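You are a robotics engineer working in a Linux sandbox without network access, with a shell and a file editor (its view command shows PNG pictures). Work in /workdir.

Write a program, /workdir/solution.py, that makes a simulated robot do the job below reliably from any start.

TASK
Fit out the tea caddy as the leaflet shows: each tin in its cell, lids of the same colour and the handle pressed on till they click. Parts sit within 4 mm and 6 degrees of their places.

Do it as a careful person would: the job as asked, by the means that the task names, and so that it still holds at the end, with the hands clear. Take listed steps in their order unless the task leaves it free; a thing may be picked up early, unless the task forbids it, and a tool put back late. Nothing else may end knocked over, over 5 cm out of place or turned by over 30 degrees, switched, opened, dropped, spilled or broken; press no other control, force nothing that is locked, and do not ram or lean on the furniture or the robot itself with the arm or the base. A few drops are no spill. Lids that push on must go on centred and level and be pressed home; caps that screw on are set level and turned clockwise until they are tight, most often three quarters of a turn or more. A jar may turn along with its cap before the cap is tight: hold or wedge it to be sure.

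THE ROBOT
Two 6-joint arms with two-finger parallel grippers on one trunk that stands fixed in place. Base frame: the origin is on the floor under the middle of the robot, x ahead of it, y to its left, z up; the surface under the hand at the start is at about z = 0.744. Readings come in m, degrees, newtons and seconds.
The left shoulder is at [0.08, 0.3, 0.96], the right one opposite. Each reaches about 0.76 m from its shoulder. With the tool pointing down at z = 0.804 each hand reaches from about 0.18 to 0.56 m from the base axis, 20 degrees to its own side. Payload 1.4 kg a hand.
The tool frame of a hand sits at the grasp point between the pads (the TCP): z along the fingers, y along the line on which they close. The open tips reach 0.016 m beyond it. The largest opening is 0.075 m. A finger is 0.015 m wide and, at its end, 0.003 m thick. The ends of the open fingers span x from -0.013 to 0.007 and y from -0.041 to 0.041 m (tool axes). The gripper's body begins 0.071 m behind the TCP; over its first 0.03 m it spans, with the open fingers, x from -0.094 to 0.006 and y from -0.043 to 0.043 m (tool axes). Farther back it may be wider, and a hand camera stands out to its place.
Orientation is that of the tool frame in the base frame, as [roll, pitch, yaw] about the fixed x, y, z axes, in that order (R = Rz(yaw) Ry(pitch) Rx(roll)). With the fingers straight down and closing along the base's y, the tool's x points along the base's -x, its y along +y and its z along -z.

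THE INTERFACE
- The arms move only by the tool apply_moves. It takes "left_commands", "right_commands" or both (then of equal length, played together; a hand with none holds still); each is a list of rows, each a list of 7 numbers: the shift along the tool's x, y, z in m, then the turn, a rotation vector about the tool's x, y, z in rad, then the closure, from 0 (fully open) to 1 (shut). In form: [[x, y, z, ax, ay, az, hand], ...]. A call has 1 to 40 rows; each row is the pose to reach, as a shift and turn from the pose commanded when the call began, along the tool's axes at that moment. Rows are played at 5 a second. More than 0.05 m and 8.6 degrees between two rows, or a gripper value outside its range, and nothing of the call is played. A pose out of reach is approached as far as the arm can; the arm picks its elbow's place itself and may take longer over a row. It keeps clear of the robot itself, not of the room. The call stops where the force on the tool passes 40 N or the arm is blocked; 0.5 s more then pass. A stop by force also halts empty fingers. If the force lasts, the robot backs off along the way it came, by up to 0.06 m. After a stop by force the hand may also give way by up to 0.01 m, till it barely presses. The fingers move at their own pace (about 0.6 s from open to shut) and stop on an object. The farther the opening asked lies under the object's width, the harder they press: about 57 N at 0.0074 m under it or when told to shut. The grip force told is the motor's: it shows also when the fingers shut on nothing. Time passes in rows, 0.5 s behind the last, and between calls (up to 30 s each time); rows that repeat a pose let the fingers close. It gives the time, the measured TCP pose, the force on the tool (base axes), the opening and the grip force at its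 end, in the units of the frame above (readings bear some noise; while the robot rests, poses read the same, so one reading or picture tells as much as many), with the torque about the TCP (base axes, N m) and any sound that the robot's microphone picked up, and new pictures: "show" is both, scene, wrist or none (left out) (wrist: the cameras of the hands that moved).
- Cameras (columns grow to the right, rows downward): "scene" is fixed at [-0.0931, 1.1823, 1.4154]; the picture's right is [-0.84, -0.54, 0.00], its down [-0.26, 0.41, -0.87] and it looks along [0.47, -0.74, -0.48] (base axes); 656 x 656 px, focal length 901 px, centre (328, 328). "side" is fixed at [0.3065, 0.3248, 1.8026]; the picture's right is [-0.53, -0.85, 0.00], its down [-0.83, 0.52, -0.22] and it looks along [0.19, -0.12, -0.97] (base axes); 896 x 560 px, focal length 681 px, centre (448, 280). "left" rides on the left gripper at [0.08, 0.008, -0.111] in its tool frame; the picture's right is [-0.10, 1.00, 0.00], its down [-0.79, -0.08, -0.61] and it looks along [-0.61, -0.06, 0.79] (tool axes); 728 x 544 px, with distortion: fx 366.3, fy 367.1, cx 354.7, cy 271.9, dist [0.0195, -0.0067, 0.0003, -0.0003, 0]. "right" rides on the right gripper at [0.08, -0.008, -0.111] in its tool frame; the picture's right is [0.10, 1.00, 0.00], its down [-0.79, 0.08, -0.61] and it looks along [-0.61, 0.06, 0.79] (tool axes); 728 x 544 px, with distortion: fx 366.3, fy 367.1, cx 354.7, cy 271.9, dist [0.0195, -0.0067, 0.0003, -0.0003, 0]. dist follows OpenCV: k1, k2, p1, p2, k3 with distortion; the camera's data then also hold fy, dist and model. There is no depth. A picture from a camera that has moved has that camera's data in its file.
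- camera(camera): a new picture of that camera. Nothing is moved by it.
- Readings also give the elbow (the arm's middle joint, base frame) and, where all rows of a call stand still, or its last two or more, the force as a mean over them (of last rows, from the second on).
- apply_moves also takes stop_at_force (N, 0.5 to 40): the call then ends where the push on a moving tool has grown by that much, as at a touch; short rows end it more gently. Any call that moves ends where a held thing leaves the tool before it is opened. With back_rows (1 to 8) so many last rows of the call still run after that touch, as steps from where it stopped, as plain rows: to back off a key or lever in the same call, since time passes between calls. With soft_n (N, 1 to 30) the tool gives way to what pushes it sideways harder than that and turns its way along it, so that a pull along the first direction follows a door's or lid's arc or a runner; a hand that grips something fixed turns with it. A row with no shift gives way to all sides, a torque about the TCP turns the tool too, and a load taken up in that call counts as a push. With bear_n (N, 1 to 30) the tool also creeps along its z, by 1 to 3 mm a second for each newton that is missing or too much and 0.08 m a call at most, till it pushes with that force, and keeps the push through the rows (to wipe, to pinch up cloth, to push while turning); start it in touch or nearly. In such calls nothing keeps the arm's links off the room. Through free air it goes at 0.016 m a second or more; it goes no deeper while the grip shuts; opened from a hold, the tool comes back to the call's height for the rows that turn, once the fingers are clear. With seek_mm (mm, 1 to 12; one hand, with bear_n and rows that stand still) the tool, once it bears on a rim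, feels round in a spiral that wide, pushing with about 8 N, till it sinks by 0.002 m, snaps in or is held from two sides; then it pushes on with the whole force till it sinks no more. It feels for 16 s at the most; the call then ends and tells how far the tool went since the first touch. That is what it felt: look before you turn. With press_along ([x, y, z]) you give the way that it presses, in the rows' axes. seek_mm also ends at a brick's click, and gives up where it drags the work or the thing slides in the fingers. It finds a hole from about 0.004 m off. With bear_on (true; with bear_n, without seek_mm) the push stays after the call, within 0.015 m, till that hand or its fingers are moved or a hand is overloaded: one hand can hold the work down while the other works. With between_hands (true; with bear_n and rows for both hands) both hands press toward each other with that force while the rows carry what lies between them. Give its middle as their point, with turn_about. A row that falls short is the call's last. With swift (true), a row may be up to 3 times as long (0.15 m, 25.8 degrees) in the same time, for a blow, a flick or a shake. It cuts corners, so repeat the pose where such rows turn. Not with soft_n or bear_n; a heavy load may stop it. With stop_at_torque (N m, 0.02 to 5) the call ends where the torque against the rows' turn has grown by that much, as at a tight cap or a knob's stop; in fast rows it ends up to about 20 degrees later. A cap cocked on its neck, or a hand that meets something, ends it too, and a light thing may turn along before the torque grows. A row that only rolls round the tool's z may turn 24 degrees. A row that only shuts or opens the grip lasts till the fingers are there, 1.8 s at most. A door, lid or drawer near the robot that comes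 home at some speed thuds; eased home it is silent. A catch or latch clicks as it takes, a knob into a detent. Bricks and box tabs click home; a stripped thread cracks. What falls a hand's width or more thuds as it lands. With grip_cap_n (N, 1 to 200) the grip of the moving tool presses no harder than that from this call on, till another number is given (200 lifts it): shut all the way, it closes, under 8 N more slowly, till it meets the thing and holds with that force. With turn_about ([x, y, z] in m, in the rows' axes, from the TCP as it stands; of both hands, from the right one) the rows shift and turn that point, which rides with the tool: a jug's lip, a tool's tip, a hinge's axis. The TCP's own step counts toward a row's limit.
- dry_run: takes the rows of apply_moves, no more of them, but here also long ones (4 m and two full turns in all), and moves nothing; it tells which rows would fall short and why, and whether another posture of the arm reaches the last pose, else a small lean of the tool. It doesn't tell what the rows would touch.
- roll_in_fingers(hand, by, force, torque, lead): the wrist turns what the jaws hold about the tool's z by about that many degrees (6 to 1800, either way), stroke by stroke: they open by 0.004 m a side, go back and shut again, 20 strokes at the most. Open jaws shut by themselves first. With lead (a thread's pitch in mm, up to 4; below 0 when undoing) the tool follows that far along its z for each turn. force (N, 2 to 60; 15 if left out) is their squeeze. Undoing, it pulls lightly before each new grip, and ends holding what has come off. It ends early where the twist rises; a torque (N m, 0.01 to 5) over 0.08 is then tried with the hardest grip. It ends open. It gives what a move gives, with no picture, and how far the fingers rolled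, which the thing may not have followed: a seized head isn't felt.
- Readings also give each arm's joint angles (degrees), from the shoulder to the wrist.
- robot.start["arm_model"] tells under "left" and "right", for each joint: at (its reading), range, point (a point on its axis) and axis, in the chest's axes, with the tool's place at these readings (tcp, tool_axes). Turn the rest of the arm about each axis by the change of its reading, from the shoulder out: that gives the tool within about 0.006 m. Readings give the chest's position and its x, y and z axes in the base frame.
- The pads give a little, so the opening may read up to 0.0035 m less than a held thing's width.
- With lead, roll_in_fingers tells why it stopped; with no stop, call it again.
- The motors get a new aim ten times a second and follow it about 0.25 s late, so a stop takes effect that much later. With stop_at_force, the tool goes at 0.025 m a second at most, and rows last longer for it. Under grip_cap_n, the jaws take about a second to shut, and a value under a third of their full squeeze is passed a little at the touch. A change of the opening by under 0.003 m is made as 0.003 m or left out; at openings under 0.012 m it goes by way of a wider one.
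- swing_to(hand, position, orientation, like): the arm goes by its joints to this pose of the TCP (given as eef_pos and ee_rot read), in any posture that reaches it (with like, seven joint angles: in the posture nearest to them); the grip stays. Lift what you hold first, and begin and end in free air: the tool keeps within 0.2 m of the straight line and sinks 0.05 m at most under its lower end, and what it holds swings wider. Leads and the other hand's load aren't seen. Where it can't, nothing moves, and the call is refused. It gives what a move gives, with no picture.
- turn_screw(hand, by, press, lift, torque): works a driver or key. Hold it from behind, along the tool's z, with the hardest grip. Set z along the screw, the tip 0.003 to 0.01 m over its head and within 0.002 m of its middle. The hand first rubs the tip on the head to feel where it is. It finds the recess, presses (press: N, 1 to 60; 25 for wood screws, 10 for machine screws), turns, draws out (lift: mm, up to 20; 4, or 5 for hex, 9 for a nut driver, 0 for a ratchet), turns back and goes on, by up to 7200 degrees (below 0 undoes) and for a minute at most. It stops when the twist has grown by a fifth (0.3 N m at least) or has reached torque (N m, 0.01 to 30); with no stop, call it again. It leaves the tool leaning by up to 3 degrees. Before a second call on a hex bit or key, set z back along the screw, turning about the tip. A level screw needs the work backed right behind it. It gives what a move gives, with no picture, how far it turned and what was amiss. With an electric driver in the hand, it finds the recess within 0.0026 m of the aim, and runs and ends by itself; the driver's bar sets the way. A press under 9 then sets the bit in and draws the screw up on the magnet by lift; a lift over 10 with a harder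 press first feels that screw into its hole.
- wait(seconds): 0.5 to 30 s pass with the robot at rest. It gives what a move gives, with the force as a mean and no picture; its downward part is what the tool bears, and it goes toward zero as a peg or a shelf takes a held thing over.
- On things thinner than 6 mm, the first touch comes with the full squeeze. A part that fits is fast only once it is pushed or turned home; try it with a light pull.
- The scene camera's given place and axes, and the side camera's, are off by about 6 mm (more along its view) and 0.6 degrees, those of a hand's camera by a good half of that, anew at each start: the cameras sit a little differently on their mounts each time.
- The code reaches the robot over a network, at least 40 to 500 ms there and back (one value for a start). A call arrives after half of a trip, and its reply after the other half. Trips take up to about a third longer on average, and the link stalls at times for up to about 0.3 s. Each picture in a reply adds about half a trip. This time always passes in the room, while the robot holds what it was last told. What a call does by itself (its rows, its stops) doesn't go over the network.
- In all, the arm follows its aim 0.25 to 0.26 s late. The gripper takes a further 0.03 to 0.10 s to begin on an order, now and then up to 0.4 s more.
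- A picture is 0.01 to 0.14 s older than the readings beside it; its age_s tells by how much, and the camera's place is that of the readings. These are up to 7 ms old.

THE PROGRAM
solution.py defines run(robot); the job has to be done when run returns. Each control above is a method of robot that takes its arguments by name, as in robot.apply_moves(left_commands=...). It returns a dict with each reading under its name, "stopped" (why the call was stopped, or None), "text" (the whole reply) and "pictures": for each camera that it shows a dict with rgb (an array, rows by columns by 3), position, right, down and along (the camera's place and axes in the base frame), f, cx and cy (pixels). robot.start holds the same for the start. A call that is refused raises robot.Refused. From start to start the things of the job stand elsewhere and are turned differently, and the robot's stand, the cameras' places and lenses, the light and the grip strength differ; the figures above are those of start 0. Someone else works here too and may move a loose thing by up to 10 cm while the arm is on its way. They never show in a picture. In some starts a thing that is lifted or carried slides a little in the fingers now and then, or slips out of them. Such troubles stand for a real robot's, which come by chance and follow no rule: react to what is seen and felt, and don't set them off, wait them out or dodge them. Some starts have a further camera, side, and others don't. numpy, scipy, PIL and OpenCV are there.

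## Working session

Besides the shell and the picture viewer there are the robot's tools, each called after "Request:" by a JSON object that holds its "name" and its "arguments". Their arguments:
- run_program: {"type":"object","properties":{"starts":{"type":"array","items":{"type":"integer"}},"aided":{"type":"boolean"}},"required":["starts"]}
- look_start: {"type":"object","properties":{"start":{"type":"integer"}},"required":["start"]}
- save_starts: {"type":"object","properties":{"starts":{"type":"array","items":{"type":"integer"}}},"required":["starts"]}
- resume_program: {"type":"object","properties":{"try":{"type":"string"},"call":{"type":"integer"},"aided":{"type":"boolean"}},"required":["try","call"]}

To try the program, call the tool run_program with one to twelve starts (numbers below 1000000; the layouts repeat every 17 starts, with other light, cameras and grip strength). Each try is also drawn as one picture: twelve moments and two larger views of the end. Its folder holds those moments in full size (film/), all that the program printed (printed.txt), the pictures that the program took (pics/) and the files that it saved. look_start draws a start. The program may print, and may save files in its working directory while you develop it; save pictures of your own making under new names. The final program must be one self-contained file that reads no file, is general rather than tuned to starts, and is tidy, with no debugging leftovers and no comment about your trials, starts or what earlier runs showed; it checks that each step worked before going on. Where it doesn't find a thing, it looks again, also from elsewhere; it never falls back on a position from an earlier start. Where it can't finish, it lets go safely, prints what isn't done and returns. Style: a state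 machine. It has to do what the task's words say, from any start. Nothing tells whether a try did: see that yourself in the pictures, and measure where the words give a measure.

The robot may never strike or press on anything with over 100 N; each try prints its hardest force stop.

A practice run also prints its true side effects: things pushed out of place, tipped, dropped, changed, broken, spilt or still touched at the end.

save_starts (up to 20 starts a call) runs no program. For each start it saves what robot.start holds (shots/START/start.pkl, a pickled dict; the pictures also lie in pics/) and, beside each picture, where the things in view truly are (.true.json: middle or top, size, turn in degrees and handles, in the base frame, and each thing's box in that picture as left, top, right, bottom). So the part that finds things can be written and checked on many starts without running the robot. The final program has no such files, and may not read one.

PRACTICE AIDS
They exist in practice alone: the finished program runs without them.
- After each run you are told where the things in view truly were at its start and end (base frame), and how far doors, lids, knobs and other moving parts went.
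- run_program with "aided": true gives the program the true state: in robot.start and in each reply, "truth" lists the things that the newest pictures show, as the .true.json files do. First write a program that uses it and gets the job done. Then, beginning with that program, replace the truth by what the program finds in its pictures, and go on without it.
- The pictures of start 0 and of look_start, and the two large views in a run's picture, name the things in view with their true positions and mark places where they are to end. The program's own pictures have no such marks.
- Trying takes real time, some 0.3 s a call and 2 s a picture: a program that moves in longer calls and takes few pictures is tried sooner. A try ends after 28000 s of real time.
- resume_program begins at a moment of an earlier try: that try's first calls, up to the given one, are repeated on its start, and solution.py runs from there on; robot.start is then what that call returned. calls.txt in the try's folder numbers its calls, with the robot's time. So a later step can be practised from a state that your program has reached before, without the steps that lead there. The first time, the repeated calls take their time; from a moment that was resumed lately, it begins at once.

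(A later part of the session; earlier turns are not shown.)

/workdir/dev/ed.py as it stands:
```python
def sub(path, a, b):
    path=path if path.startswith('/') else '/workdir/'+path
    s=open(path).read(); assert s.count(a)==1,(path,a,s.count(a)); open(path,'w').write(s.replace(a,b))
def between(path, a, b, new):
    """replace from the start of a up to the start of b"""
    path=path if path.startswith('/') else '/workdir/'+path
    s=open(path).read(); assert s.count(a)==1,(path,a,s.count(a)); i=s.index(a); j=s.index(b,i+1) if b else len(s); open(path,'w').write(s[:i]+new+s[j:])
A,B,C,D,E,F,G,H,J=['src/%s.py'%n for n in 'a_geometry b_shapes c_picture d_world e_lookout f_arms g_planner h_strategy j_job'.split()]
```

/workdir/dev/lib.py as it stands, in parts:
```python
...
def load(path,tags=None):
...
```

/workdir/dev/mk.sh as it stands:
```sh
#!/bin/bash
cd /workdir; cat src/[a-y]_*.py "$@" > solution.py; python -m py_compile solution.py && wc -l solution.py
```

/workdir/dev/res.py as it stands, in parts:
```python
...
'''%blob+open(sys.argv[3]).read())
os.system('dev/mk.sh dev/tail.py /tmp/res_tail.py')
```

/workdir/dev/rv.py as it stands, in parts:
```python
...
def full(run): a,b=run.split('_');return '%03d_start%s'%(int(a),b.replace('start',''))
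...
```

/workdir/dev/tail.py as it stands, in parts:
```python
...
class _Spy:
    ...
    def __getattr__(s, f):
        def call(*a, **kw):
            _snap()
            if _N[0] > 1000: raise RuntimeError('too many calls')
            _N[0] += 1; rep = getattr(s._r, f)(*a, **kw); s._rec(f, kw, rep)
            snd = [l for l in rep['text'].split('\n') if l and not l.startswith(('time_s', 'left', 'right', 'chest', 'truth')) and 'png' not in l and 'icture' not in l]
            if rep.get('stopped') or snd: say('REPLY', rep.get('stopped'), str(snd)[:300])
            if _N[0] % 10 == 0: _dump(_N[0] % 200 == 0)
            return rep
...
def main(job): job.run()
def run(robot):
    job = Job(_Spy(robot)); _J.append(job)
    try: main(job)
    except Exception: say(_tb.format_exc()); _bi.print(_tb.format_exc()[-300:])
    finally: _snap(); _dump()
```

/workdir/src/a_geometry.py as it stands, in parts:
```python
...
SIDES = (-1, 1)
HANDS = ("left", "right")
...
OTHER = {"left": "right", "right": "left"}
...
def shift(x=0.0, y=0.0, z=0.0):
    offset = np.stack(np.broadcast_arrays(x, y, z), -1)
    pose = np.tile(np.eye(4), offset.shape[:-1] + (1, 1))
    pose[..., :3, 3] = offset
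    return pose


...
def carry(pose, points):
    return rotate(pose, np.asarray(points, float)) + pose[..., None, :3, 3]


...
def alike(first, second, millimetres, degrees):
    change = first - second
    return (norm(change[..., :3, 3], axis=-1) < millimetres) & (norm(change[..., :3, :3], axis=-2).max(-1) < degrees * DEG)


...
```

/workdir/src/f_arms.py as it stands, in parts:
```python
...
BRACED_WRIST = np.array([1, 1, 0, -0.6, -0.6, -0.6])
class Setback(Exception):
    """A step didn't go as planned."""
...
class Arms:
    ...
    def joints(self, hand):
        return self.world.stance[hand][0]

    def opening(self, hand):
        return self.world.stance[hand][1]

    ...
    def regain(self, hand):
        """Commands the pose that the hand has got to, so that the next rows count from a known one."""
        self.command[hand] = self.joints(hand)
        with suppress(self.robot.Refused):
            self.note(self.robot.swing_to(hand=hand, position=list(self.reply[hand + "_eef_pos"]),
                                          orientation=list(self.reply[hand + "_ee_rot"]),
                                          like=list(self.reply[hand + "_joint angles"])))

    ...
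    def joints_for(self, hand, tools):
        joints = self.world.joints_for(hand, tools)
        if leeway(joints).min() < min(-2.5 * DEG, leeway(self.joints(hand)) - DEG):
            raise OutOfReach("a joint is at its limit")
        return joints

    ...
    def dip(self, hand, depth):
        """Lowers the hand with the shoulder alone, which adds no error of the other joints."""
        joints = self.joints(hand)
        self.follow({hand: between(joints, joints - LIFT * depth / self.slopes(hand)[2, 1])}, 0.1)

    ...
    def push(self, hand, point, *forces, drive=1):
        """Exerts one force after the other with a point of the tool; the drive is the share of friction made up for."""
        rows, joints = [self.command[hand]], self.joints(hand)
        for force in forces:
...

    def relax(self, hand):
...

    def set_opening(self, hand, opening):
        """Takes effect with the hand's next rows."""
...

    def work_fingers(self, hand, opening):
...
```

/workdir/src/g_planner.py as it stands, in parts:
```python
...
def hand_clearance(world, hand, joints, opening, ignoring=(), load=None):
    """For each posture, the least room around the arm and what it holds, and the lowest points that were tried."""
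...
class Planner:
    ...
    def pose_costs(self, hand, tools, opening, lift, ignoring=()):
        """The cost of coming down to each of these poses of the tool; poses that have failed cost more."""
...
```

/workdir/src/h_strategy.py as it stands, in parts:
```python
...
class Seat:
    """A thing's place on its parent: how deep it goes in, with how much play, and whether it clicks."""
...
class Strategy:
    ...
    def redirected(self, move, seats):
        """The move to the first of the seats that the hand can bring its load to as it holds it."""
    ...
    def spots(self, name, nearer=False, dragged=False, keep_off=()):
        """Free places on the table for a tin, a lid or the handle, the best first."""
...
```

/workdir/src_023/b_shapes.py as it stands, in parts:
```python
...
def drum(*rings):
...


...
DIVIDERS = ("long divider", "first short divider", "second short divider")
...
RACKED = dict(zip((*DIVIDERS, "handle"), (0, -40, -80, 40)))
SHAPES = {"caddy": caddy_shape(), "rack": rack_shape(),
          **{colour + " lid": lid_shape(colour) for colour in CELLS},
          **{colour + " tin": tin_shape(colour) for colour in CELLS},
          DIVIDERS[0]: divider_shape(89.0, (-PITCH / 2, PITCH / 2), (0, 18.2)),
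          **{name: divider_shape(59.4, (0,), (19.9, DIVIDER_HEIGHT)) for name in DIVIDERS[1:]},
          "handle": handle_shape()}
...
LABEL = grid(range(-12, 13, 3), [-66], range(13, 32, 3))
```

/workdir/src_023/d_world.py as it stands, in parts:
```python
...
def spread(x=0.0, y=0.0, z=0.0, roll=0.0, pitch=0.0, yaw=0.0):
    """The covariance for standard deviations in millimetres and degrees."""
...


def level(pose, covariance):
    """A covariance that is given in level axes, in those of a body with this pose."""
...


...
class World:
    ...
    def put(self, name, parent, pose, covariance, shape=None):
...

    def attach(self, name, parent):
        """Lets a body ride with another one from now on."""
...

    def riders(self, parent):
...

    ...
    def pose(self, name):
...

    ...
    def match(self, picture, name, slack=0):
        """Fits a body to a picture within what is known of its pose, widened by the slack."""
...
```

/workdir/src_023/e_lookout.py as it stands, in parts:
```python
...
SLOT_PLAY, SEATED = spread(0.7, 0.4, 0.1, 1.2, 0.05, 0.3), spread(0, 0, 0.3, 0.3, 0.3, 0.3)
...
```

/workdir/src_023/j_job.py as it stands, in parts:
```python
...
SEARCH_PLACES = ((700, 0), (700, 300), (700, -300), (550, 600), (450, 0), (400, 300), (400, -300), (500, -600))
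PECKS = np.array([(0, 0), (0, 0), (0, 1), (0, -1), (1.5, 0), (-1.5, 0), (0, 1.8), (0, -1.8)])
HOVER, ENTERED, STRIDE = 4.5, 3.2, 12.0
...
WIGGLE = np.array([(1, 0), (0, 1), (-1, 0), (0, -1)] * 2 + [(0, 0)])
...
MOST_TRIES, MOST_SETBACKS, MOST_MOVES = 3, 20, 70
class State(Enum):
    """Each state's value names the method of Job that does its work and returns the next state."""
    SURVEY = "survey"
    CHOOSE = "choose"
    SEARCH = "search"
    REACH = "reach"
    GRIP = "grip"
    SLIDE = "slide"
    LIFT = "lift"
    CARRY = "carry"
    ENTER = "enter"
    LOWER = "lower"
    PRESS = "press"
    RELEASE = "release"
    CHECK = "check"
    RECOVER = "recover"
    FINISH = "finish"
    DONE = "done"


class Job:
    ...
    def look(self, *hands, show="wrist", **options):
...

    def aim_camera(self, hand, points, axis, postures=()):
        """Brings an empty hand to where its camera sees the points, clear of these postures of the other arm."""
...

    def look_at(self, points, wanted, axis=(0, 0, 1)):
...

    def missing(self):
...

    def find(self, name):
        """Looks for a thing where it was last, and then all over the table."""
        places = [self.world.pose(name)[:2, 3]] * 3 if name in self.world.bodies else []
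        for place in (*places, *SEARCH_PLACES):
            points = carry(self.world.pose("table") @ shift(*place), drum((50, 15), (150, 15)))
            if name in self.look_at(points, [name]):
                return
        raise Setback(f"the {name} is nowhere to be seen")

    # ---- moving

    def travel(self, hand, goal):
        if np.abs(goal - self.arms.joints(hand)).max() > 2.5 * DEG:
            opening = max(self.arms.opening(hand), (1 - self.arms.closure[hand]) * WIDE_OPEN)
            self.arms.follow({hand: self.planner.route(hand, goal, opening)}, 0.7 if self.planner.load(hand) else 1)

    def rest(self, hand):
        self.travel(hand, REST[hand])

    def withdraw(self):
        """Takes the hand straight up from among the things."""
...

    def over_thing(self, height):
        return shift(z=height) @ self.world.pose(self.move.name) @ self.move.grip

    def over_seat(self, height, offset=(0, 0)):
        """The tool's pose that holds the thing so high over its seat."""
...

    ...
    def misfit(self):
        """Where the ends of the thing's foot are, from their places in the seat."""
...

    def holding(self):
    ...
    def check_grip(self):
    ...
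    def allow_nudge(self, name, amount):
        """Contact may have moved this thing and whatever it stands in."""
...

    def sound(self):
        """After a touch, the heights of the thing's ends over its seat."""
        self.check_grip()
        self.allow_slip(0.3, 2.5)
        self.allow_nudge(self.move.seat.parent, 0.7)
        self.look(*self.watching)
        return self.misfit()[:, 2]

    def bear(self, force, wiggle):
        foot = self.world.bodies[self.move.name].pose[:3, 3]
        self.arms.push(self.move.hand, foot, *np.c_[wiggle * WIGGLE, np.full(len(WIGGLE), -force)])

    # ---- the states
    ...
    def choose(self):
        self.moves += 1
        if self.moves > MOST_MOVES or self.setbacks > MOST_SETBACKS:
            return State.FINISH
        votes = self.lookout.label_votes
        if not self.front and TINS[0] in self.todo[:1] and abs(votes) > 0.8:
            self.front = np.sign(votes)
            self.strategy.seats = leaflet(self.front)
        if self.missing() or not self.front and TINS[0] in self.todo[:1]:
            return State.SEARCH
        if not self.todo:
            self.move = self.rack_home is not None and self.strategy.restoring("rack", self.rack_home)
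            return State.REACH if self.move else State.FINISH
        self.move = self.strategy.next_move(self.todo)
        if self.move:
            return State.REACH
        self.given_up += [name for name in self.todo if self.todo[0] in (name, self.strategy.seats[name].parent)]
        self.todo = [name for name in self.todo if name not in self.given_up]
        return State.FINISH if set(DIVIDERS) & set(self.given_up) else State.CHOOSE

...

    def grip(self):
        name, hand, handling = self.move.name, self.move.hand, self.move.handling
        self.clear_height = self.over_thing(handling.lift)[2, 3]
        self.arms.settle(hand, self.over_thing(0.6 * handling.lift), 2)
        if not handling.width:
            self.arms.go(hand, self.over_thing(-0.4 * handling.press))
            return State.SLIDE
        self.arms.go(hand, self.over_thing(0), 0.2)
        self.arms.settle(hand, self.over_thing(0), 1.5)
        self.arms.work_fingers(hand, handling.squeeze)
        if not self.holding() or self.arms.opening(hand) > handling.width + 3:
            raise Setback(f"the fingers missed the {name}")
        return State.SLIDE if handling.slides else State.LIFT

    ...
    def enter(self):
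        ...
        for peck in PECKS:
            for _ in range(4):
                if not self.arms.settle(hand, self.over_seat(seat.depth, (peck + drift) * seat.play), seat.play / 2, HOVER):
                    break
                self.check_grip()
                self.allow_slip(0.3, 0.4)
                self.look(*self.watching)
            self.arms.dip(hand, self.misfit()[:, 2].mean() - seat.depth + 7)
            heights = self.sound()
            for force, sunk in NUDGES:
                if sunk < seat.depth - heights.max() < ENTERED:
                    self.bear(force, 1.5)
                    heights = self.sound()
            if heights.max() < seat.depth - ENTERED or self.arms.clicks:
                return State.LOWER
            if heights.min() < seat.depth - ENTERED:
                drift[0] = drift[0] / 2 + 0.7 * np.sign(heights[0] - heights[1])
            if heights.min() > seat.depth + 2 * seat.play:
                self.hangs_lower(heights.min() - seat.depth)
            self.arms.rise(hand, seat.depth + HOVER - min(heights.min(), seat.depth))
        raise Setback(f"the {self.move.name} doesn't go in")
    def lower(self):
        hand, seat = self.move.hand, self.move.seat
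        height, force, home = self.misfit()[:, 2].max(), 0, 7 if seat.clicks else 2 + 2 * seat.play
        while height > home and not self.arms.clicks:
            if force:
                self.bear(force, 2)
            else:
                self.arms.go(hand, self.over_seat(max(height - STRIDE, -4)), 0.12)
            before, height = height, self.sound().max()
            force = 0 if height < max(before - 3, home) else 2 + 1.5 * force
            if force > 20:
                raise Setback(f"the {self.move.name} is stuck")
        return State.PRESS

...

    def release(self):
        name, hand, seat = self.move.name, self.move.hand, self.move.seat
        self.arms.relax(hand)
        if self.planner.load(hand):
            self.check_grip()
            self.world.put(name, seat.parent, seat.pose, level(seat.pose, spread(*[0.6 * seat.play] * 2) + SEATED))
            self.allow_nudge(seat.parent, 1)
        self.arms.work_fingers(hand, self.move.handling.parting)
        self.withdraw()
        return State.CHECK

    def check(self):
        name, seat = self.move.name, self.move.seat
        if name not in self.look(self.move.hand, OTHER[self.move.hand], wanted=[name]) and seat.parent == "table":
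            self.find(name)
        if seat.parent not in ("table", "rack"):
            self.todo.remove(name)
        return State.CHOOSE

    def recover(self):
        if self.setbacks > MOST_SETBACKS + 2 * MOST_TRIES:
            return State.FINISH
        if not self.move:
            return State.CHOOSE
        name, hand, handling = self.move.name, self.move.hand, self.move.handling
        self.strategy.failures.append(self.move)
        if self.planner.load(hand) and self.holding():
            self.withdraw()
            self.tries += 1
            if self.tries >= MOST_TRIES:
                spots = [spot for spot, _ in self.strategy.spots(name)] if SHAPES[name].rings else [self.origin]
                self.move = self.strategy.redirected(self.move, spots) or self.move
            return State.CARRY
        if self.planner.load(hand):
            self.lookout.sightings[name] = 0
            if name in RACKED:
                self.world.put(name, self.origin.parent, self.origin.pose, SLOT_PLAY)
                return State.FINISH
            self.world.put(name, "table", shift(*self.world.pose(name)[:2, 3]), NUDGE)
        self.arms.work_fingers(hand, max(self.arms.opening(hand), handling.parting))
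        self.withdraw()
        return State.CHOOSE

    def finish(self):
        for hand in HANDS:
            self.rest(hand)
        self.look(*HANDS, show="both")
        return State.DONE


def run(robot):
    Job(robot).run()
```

```bash
cd /workdir && grep -H "PRINT" runs/01[4-9]_*/log.txt | grep -v "nowhere\|fitted out" | sed -E 's/runs\///; s/\/log.txt:/ /; s/; the commanded.*//' | cut -c1-130; grep -n "attach\|rotate(\|KDTree" src/*.py | cut -c1-100
```

```text
015_start15 [11 25] PRINT SEARCH: the caddy's label can't be seen
015_start15 [13 27] PRINT SEARCH: the caddy's label can't be seen
015_start15 [15 30] PRINT SEARCH: the caddy's label can't be seen
015_start15 [17 32] PRINT SEARCH: the caddy's label can't be seen
015_start15 [19 35] PRINT SEARCH: the caddy's label can't be seen
015_start15 [21 37] PRINT SEARCH: the caddy's label can't be seen
015_start15 [22 41] PRINT Not done: green tin, red tin, green lid, red lid, handle
015_start22 [242 549] PRINT CHECK: the handle isn't home
015_start23 [188 458] PRINT CHECK: the red lid isn't home
015_start27 [46 117] PRINT CHECK: the long divider isn't home
015_start27 [85 205] PRINT CHECK: the first short divider isn't home
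015_start27 [104 256] PRINT Not done: second short divider, handle
015_start29 [35 87] PRINT CHECK: the long divider isn't home
015_start29 [37 95] PRINT REACH: the first short divider isn't where it was
015_start29 [79 173] PRINT CHECK: the first short divider isn't home
015_start29 [175 346] PRINT Not done: handle
015_start33 [102 179] PRINT CHECK: the long divider isn't home
015_start33 [104 184] PRINT REACH: the first short divider isn't where it was
015_start33 [292 497] PRINT REACH: the handle isn't where it was
015_start33 [300 514] PRINT REACH: the handle isn't where it was
015_start33 [347 601] PRINT CHECK: the handle isn't home
015_start33 [348 606] PRINT Not done: handle
015_start9 [136 347] PRINT CHECK: the long divider isn't home
015_start9 [138 353] PRINT REACH: the first short divider isn't where it was
015_start9 [143 368] PRINT REACH: the first short divider isn't where it was
015_start9 [186 456] PRINT CHECK: the first short divider isn't home
015_start9 [282 635] PRINT Not done: handle
017_start0 [313 730] PRINT ENTER: the long divider doesn't go in
017_start0 [503 1155] PRINT ENTER: the long divider doesn't go in
017_start0 [794 1768] PRINT ENTER: the first short divider doesn't go in
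017_start0 [998 2187] PRINT ENTER: the first short divider doesn't go in
017_start0 [1206 2629] PRINT ENTER: the first short divider doesn't go in
017_start0 [1268 2782] PRINT LOWER: the first short divider is stuck
017_start0 [1474 3246] PRINT ENTER: the first short divider doesn't go in
017_start0 [1515 3344] PRINT LOWER: the first short divider is stuck
017_start0 [1867 4134] PRINT ENTER: the first short divider doesn't go in
017_start0 [2025 4498] PRINT LOWER: the second short divider is stuck
017_start0 [2203 4890] PRINT LOWER: the purple tin is stuck
017_start0 [2228 4940] PRINT LOWER: the purple tin is stuck
017_start0 [2260 5003] PRINT LOWER: the purple tin is stuck
017_start0 [2305 5108] PRINT LOWER: the purple tin is stuck
017_start0 [2331 5161] PRINT LOWER: the purple tin is stuck
017_start0 [2366 5230] PRINT LOWER: the purple tin is stuck
017_start0 [2419 5348] PRINT LOWER: the purple tin is stuck
017_start0 [2446 5400] PRINT LOWER: the purple tin is stuck
017_start0 [2468 5443] PRINT LOWER: the purple tin is stuck
017_start0 [2487 5484] PRINT LIFT: stopped in row 9 (left hand): the held thing left the tool
017_start0 [2489 5488] PRINT Not done: blue tin, orange tin, purple tin, green lid, red lid, yellow lid, blue lid, orange lid, pur
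017_start29 [400 970] PRINT ENTER: the first short divider doesn't go in
017_start29 [656 1612] PRINT ENTER: the first short divider doesn't go in
017_start29 [896 2198] PRINT ENTER: the first short divider doesn't go in
017_start29 [1197 2941] PRINT ENTER: the second short divider doesn't go in
017_start29 [1389 3363] PRINT LIFT: stopped in row 9 (left hand): the held thing left the tool
017_start29 [1391 3368] PRINT Not done: blue tin, green lid, red lid, yellow lid, blue lid, orange lid, purple lid, handle
017_start33 [274 617] PRINT ENTER: the first short divider doesn't go in
017_start33 [480 1055] PRINT ENTER: the first short divider doesn't go in
017_start33 [745 1635] PRINT ENTER: the second short divider doesn't go in
017_start33 [1008 2186] PRINT ENTER: the second short divider doesn't go in
017_start33 [1236 2671] PRINT ENTER: the second short divider doesn't go in
017_start33 [1504 3224] PRINT LIFT: stopped in row 8 (left hand): the held thing left the tool
017_start33 [1506 3230] PRINT Not done: yellow tin, blue tin, orange tin, purple tin, green lid, red lid, yellow lid, blue lid, or
017_start4 [199 556] PRINT LOWER: the long divider is stuck
017_start4 [374 999] PRINT ENTER: the long divider doesn't go in
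017_start4 [579 1514] PRINT ENTER: the long divider doesn't go in
017_start4 [684 1772] PRINT LOWER: the long divider is stuck
017_start4 [735 1912] PRINT LOWER: the long divider is stuck
017_start4 [972 2478] PRINT ENTER: the long divider doesn't go in
017_start4 [977 2492] PRINT CARRY: the hand can't bring the long divider to its seat
017_start4 [1187 3005] PRINT ENTER: the long divider doesn't go in
017_start4 [1234 3120] PRINT LOWER: the long divider is stuck
017_start4 [1267 3206] PRINT LOWER: the long divider is stuck
017_start4 [1313 3325] PRINT LOWER: the long divider is stuck
017_start4 [1368 3468] PRINT LOWER: the long divider is stuck
017_start4 [1418 3597] PRINT LOWER: the long divider is stuck
017_start4 [1464 3715] PRINT LOWER: the long divider is stuck
017_start4 [1506 3826] PRINT LOWER: the long divider is stuck
017_start4 [1554 3952] PRINT LOWER: the long divider is stuck
017_start4 [1636 4159] PRINT LOWER: the long divider is stuck
017_start4 [1671 4254] PRINT LOWER: the long divider is stuck
017_start4 [1712 4358] PRINT LOWER: the long divider is stuck
017_start4 [1732 4416] PRINT LOWER: the long divider is stuck
017_start4 [1751 4471] PRINT LOWER: the long divider is stuck
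017_start4 [1800 4596] PRINT LOWER: the long divider is stuck
017_start4 [1829 4678] PRINT LOWER: the long divider is stuck
017_start4 [1867 4785] PRINT LOWER: the long divider is stuck
017_start4 [1909 4899] PRINT LOWER: the long divider is stuck
017_start4 [1932 4967] PRINT LOWER: the long divider is stuck
017_start4 [2003 5150] PRINT LOWER: the long divider is stuck
017_start4 [2006 5164] PRINT Not done: long divider, first short divider, second short divider, green tin, red tin, yellow tin, bl
017_start7 [44 136] PRINT REACH: the red lid isn't where it was
017_start7 [48 149] PRINT REACH: the red lid isn't where it was
017_start7 [52 162] PRINT REACH: the red lid isn't where it was
017_start7 [56 176] PRINT REACH: the red lid isn't where it was
017_start7 [60 188] PRINT REACH: the red lid isn't where it was
017_start7 [64 200] PRINT REACH: the red lid isn't where it was
017_start7 [68 211] PRINT REACH: the red lid isn't where it was
017_start7 [72 222] PRINT REACH: the red lid isn't where it was
017_start7 [76 235] PRINT REACH: the red lid isn't where it was
017_start7 [80 248] PRINT REACH: the red lid isn't where it was
017_start7 [84 260] PRINT REACH: the red lid isn't where it was
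017_start7 [88 274] PRINT REACH: the red lid isn't where it was
017_start7 [92 286] PRINT REACH: the red lid isn't where it was
017_start7 [96 299] PRINT REACH: the red lid isn't where it was
017_start7 [100 311] PRINT REACH: the red lid isn't where it was
017_start7 [352 1022] PRINT ENTER: the long divider doesn't go in
017_start7 [867 2399] PRINT ENTER: the first short divider doesn't go in
017_start7 [1211 3300] PRINT LIFT: stopped in row 9 (left hand): the held thing left the tool
017_start7 [1213 3306] PRINT Not done: blue tin, orange tin, purple tin, green lid, red lid, yellow lid, blue lid, orange lid, pur
017_start8 [94 234] PRINT LOWER: the long divider is stuck
017_start8 [347 804] PRINT ENTER: the long divider doesn't go in
017_start8 [464 1052] PRINT LOWER: the long divider is stuck
017_start8 [722 1614] PRINT ENTER: the long divider doesn't go in
017_start8 [952 2083] PRINT ENTER: the long divider doesn't go in
017_start8 [1212 2654] PRINT ENTER: the long divider doesn't go in
017_start8 [1309 2855] PRINT LOWER: the long divider is stuck
017_start8 [1389 3046] PRINT LOWER: the long divider is stuck
017_start8 [1752 3872] PRINT ENTER: the second short divider doesn't go in
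017_start8 [1997 4415] PRINT LOWER: the blue tin is stuck
017_start8 [2036 4490] PRINT LOWER: the blue tin is stuck
017_start8 [2075 4565] PRINT LOWER: the blue tin is stuck
017_start8 [2123 4663] PRINT LOWER: the blue tin is stuck
017_start8 [2161 4737] PRINT LOWER: the blue tin is stuck
017_start8 [2191 4796] PRINT LOWER: the blue tin is stuck
017_start8 [2233 4885] PRINT LOWER: the blue tin is stuck
017_start8 [2259 4938] PRINT LOWER: the blue tin is stuck
017_start8 [2288 4994] PRINT LOWER: the blue tin is stuck
017_start8 [2327 5078] PRINT LOWER: the blue tin is stuck
017_start8 [2354 5132] PRINT LOWER: the blue tin is stuck
017_start8 [2388 5199] PRINT LOWER: the blue tin is stuck
017_start8 [2401 5230] PRINT Not done: blue tin, orange tin, purple tin, green lid, red lid, yellow lid, blue lid, orange lid, pur
018_start14 [952 2526] PRINT ENTER: the red lid doesn't go in
018_start14 [1144 2967] PRINT REACH: no free path
018_start14 [1145 2969] PRINT REACH: no free path
018_start14 [1146 2971] PRINT REACH: no free path
018_start14 [1147 2973] PRINT REACH: no free path
018_start14 [1148 2974] PRINT REACH: no free path
018_start14 [1149 2976] PRINT REACH: no free path
018_start14 [1150 2978] PRINT REACH: no free path
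018_start14 [1151 2980] PRINT REACH: no free path
018_start14 [1152 2982] PRINT REACH: no free path
018_start14 [1153 2983] PRINT REACH: no free path
018_start14 [1154 2985] PRINT REACH: no free path
018_start14 [1155 2987] PRINT REACH: no free path
018_start14 [1156 2989] PRINT REACH: no free path
018_start14 [1157 2990] PRINT REACH: no free path
018_start14 [1158 2992] PRINT REACH: no free path
018_start14 [1159 2994] PRINT REACH: no free path
018_start14 [1160 2996] PRINT REACH: no free path
018_start14 [1161 2998] PRINT REACH: no free path
018_start14 [1162 3000] PRINT REACH: no free path
018_start14 [1163 3001] PRINT REACH: no free path
018_start14 [1165 3004] PRINT Not done: orange lid, purple lid, handle
018_start2 [31 124] PRINT Not done: long divider, first short divider, second short divider, green tin, red tin, yellow tin, blue 
018_start29 [193 483] PRINT ENTER: the long divider doesn't go in
018_start29 [436 1070] PRINT ENTER: the long divider doesn't go in
018_start29 [671 1638] PRINT ENTER: the first short divider doesn't go in
018_start29 [985 2385] PRINT ENTER: the second short divider doesn't go in
018_start33 [277 703] PRINT ENTER: out of reach
018_start33 [277 703] PRINT RECOVER: out of reach
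018_start33 [329 972] PRINT ENTER: stopped in row 11 (right hand): the force on the tool passed its limit at 44 N (the readings ar
018_start33 [329 972] PRINT RECOVER: out of reach
018_start33 [345 1049] PRINT ENTER: stopped in row 3 (right hand): the force on the tool passed its limit at 42 N (the readings ar
018_start33 [352 1075] PRINT ENTER: stopped in row 31 (right hand): the force on the tool passed its limit at 40 N (the readings a
018_start33 [359 1098] PRINT ENTER: stopped in row 32 (right hand): the force on the tool passed its limit at 40 N (the readings a
018_start33 [429 1346] PRINT LOWER: the first short divider is stuck
018_start33 [558 1594] PRINT ENTER: the first short divider doesn't go in
018_start33 [676 1817] PRINT ENTER: the first short divider doesn't go in
018_start33 [817 2080] PRINT ENTER: the first short divider doesn't go in
018_start33 [949 2325] PRINT ENTER: the first short divider doesn't go in
018_start33 [1072 2555] PRINT ENTER: the first short divider doesn't go in
018_start4 [436 1114] PRINT GRIP: the fingers missed the green lid
018_start7 [527 1409] PRINT ENTER: the first short divider doesn't go in
018_start7 [713 1895] PRINT LIFT: stopped in row 10 (left hand): the held thing left the tool
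018_start8 [398 898] PRINT ENTER: the first short divider doesn't go in
019_start10 [217 652] PRINT LOWER: the second short divider is stuck
019_start10 [355 1021] PRINT ENTER: the second short divider doesn't go in
019_start10 [408 1170] PRINT LOWER: the second short divider is stuck
019_start14 [291 866] PRINT LOWER: the second short divider is stuck
019_start14 [432 1227] PRINT CARRY: stopped in row 5 (left hand): the held thing left the tool
019_start15 [318 722] PRINT REACH: no free path
019_start15 [319 724] PRINT REACH: no free path
019_start15 [320 726] PRINT REACH: no free path
019_start15 [383 906] PRINT GRIP: the fingers missed the red lid
019_start15 [619 1511] PRINT ENTER: the red lid doesn't go in
019_start23 [490 1399] PRINT REACH: the handle isn't where it was
019_start29 [274 638] PRINT LIFT: stopped in row 9 (left hand): the held thing left the tool
019_start30 [156 416] PRINT LOWER: the first short divider is stuck
019_start30 [367 916] PRINT LIFT: stopped in row 10 (left hand): the held thing left the tool
019_start33 [186 438] PRINT LIFT: stopped in row 11 (left hand): the held thing left the tool
src/a_geometry.py:17:from scipy.spatial import ConvexHull, KDTree
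src/a_geometry.py:58:def rotate(pose, vectors):
src/a_geometry.py:63:    return rotate(pose, np.asarray(points, float)) + pose[..., None, :3, 3]
src/c_picture.py:84:        along = self.project(points + 0.1 * rotate(pose, edges[:, 3:])) - pixels
src/d_world.py:80:    def attach(self, name, parent):
src/e_lookout.py:106:        rays = rotate(camera, picture.rays(RANDOM.permutation(pixels)[:400]))
src/h_strategy.py:282:            gaps = np.minimum(gaps, KDTree(keep_off[:, :2]).query(points[..., 
src/j_job.py:258:        force = 2 * unit(rotate(start, motion[:3])) - (0, 0, self.move.handling.pre
```

```bash
cd /workdir/dev && python - <<'E'
from ed import *
sub(J,"PECKS = np.array([(0, 0), (0, 0), (0, 1), (0, -1), (1.5, 0), (-1.5, 0), (0, 1.8), (0, -1.8)])",
"""PECKS = np.array([(0, 0), (0, 0), (0, 1), (0, -1), (1.5, 0.5), (-1.5, -0.5), (1.2, -1.3), (-1.2, 1.3), (0.6, 2), (-0.6, -2)])""")
between(J,'    def find(self, name):','    # ---- moving','''    def find(self, name):
        """Looks for a thing where it was last, and then all over the table."""
        places = [self.world.pose(name)[:2, 3]] * 3 if name in self.world.bodies else []
        return any(name in self.look_at(carry(self.world.pose("table") @ shift(*place), SEARCH_AREA), [name])
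                   for place in (*places, *SEARCH_PLACES * 2))

''')
sub(J,"PECKS = ","SEARCH_AREA = drum((50, 15), (150, 15))\nPECKS = ")
sub(J,"0.7 if self.planner.load(hand) else 1)","0.55 if self.planner.load(hand) else 1)")
sub(J,'''        self.arms.push(self.move.hand, foot, *np.c_[wiggle * WIGGLE, np.full(len(WIGGLE), -force)])
''','''        forces = np.c_[wiggle * WIGGLE, np.full(len(WIGGLE), -force)]
        self.arms.push(self.move.hand, foot, *forces, drive=BRACED_WRIST if wiggle else 1)

    def give_up(self, name):
        """Leaves out a part and all that needs it."""
        self.given_up += [part for part in self.todo
                          if name in (part, self.strategy.seats[part].parent, "caddy", "rack", *DIVIDERS)] or [name]
        self.todo = [part for part in self.todo if part not in self.given_up]
        return State.FINISH if name == "caddy" else State.CHOOSE
''')
between(J,'''        if self.move:
            return State.REACH
        self.given_up''','    def grip(self):','''        return State.REACH if self.move else self.give_up(self.todo[0])

    def search(self):
        if self.missing():
            name = self.missing()[0]
            return State.CHOOSE if self.find(name) else self.give_up(name)
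        caddy, votes = self.world.pose("caddy"), self.lookout.label_votes
        for side in SIDES:
            self.look_at(carry(caddy, LABEL * (1, side, 1)), ["caddy"], caddy[:3, 1])
        if abs(self.lookout.label_votes) <= abs(votes):
            raise Setback("the caddy's label can't be seen")
        return State.CHOOSE

    def reach(self):
        hand, handling = self.move.hand, self.move.handling
        self.rest(OTHER[hand])
        self.arms.regain(hand)
        self.arms.set_opening(hand, handling.opening)
        for _ in range(3):
            planned = self.over_thing(handling.lift)
            self.travel(hand, self.world.joints_for(hand, planned))
            self.look_before_taking()
            if alike(planned, self.over_thing(handling.lift), 8, 4):
                return State.GRIP
            cost = self.planner.pose_costs(hand, self.over_thing(0)[None], handling.opening, handling.lift)
            if not (alike(planned, self.over_thing(handling.lift), 30, 10) and np.isfinite(cost[0])):
                break
        self.planner.failures[hand].append(shift(z=-handling.lift) @ planned)
        return State.CHOOSE

''')
sub(J,'''    # ---- moving
''','''    def look_before_taking(self):
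        """Makes sure that the thing is still there: it shows, or else what it stands in or bears."""
        name, hand = self.move.name, self.move.hand
        holder = self.world.bodies[name].parent
        signs = {name, holder, *self.world.riders(name)}
        seen = signs & self.look(hand, wanted=signs)
        if not seen:
            self.aim_camera(OTHER[hand], carry(self.world.pose(name), SHAPES[name].spots), (0, 0, 1))
            seen = signs & self.look(OTHER[hand], hand, show="both", wanted=signs)
            self.rest(OTHER[hand])
        if not seen and self.world.match(self.lenses[hand], name).share > 0.3:
            self.lookout.sightings[name if holder == "table" else holder] = 0
            raise Setback(f"the {name} isn't where it was")

    # ---- moving
''')
sub(J,'''            before, height = height, self.sound().max()
            force = 0 if height < max(before - 3, home) else 2 + 1.5 * force
            if force > 20:
''','''            heights = self.sound()
            force = 0 if heights.max() < max(height - 3, home) else 2 + 1.5 * force
            height = heights.max()
            if force > (20 if np.ptp(heights) < 5 else 3):
''')
between(J,'    def check(self):','def run(robot)','''    def check(self):
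        name, hand = self.move.name, self.move.hand
        if name not in self.look(hand, OTHER[hand], wanted=[name]) and not self.find(name):
            return self.give_up(name)
        if self.move.seat.parent not in ("table", "rack"):
            self.todo.remove(name)
        return State.CHOOSE

    def recover(self):
        if self.setbacks > MOST_SETBACKS + 2 * MOST_TRIES:
            return State.FINISH
        if not self.move:
            return State.CHOOSE
        name, hand = self.move.name, self.move.hand
        if self.planner.load(hand):
            return State.RETRY if self.holding() else State.RETRIEVE
        self.planner.failures[hand].append(self.over_thing(0))
        self.let_go()
        return State.CHOOSE

    def retry(self):
        """Tries the seat again; after some tries, the thing is put down to be taken anew."""
        name, seats = self.move.name, [self.move.seat]
        self.planner.failures[self.move.hand].append(self.over_seat(0))
        self.tries += 1
        self.withdraw()
        if self.tries >= MOST_TRIES:
            seats = [spot for spot, _ in self.strategy.spots(name)] if SHAPES[name].rings else [self.origin]
        self.move = self.strategy.redirected(self.move, seats) or self.move
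        return State.CARRY

    def retrieve(self):
        """Looks for a thing that has slipped out, beginning where it has most likely come down."""
        name, seat = self.move.name, self.move.seat
        seated = seat.depth and not seat.clicks and norm(self.misfit()[:, :2], axis=1).max() < 2 * seat.play
        place = seat if seated else self.origin if name in RACKED else Seat("table", shift(*self.world.pose(name)[:2, 3]))
        self.assume_in(place)
        self.lookout.sightings[name] = 0
        self.let_go()
        return State.CHECK if seated else State.CHOOSE if self.find(name) else self.give_up(name)

    def finish(self):
        for hand in HANDS:
            if self.planner.load(hand):
                room = hand_clearance(self.world, hand, self.arms.joints(hand), self.arms.opening(hand), load=self.move.name)[0]
                self.clear_height = self.world.pose(hand)[2, 3] + self.move.handling.lift
                self.arms.dip(hand, max(room, 1))
                self.world.attach(self.move.name, "table")
                self.let_go()
        for hand in HANDS:
            self.rest(hand)
        self.look(*HANDS, show="both")
        return State.DONE


''')
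sub(J,'''        name, hand = self.move.name, self.move.hand
        if self.planner.load(hand):
            return State.RETRY if self.holding() else State.RETRIEVE
        self.planner.failures[hand]''','''        if self.planner.load(self.move.hand):
            return State.RETRY if self.holding() else State.RETRIEVE
        self.planner.failures[self.move.hand]''')
between(J,'    def release(self):','    def check(self):','''    def release(self):
        self.arms.relax(self.move.hand)
        if self.planner.load(self.move.hand):
            self.check_grip()
            self.assume_in(self.move.seat)
        self.let_go()
        return State.CHECK

''')
sub(J,'''    def over_thing(self, height):''','''    def let_go(self):
        self.arms.work_fingers(self.move.hand, max(self.arms.opening(self.move.hand), self.move.handling.parting))
        self.withdraw()

    def over_thing(self, height):''')
sub(J,'''    def sound(self):''','''    def assume_in(self, seat):
        self.world.put(self.move.name, seat.parent, seat.pose, level(seat.pose, spread(*[0.6 * seat.play] * 2) + SEATED))
        self.allow_nudge(seat.parent, 1)

    def sound(self):''')
sub(J,'''    RECOVER = "recover"
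''','''    RECOVER = "recover"
    RETRY = "retry"
    RETRIEVE = "retrieve"
''')
sub('dev/tail.py',"if l and not l.startswith(('time_s', 'left', 'right', 'chest', 'truth'))","if l and ('out of reach' in l or not l.startswith(('time_s', 'left', 'right', 'chest', 'truth')))")
E
cd ..; export OMP_NUM_THREADS=1; dev/mk.sh dev/tail.py; head -20 dev/lib.py; timeout 560 python dev/plan.py 15 29 14 10 30 33 7 2 6 13 5 23 1 4 8 9 3 11 0 16
```

```text
2261 solution.py
import glob,sys,pickle,time
sys.path.insert(0,'/workdir/dev')
import util
from util import things,mont
for _f in sorted(glob.glob('/workdir/src/[a-y]_*.py')): exec(compile(open(_f).read(),_f,'exec'))
np.set_printoptions(precision=2,suppress=True,linewidth=200)
def stance_of(r): return {h:(read_joints(r,h),r[h+'_width']*1e3) for h in HANDS}
def load(path,tags=None):
    out=[];truth={}
    for k,(tag,qc,r) in enumerate(pickle.load(open(path+'/log.pkl','rb'))):
        for t in r.get('truth') or []: truth.setdefault((t['name'],) if 'short' not in t['name'] else (t['name'],tuple(np.round(t['centre'],2))),t)
        if tags and tag not in tags or 'left_width' not in r: continue
        for c,d in (r.get('pictures') or {}).items():
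            if 1:
                p=Picture(c,d);p.stance=stance_of(r);p.tag=tag;p.k=k;out.append(p)
    return out,list(truth.values())
def new_world(pics):
    w=World(pics[0].stance)
    for h in HANDS:
        p=next((p for p in pics if p.camera==h+' camera'),None)
15 15s .............. [handle l45 d391]..
29 13s ................
14 72s [bT l26 d89] [bL l29 d259] [pT l4 d140] [pT l32 d321] [rL l1 d205] [gT l26 d460] [caddy l50 d251]............. oL:r49(6)..
10 35s [gL r1 d114] [pT l2 d102] [caddy l30 d122].............. [handle r40 d389] [bL~ r58 d129]..
30 41s [caddy l10 d57] [yL r1 d157] [rack r20 d150].............. [oL~ r58 d116] [oL~ r58 d81] [handle r3 d357] [rack r0 d20] oL:r49(6). [rack r20 d170]
33 8s lD:r31(6)........... yL:r44(7)...
7 20s [oL r1 d133] [rack r20 d110] [bT l20 d102] lD:l40(7)..... [rL~ l58 d50]........ [rL~ l58 d30] rL:l34(5). [rack r15 d110]
2 34s [oT l10 d139] [caddy r40 d152] [bL r1 d245] [oL r24 d212] [yL r24 d69] [rack r45 d220]................ [rack r50 d220]
6 37s [gL l1 d216] [caddy r20 d102] [yL r1 d166] [rack r20 d80].............. [bL~ r58 d120] [bL~ r58 d58].. [rack r10 d80]
13 45s [caddy l0 d57] [yL r1 d115] [rack r20 d100].............. [oL~ r58 d14] [oL~ r58 d95] [oL~ l63 d60] oL:r44(6). [rack r10 d100]
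5 53s [pL l1 d193] [caddy r50 d161] [bL r1 d120] [gL r24 d123] [yL r6 d236] [rack r35 d240]..... [rT^ l68 d237]........... [rack r40 d240]
23 28s [caddy r10 d40] [rack r10 d20].............. [rack r10 d30] bL:r49(5). [rack r0 d50]
1 23s [caddy l0 d28]... gT:l68(6)............
4 54s [oL r1 d240] [yL r1 d152] [rack r30 d220]................ [rack r35 d220]
8 21s [caddy l20 d40] [rack r20 d60]................ [rack r10 d60]
9 27s [gL r1 d150] [caddy l10 d72] [rack r20 d80]................ [rack r15 d80]
3 19s [pL l1 d81] [caddy l30 d146] [rack r20 d30]................
11 incomplete truth
0 33s [bL r1 d341] [gL l1 d518] [yL l9 d250] [rack r30 d230]................ [rack r45 d200]
16 8s lD:r31(6)........... yL:r44(7)...
```

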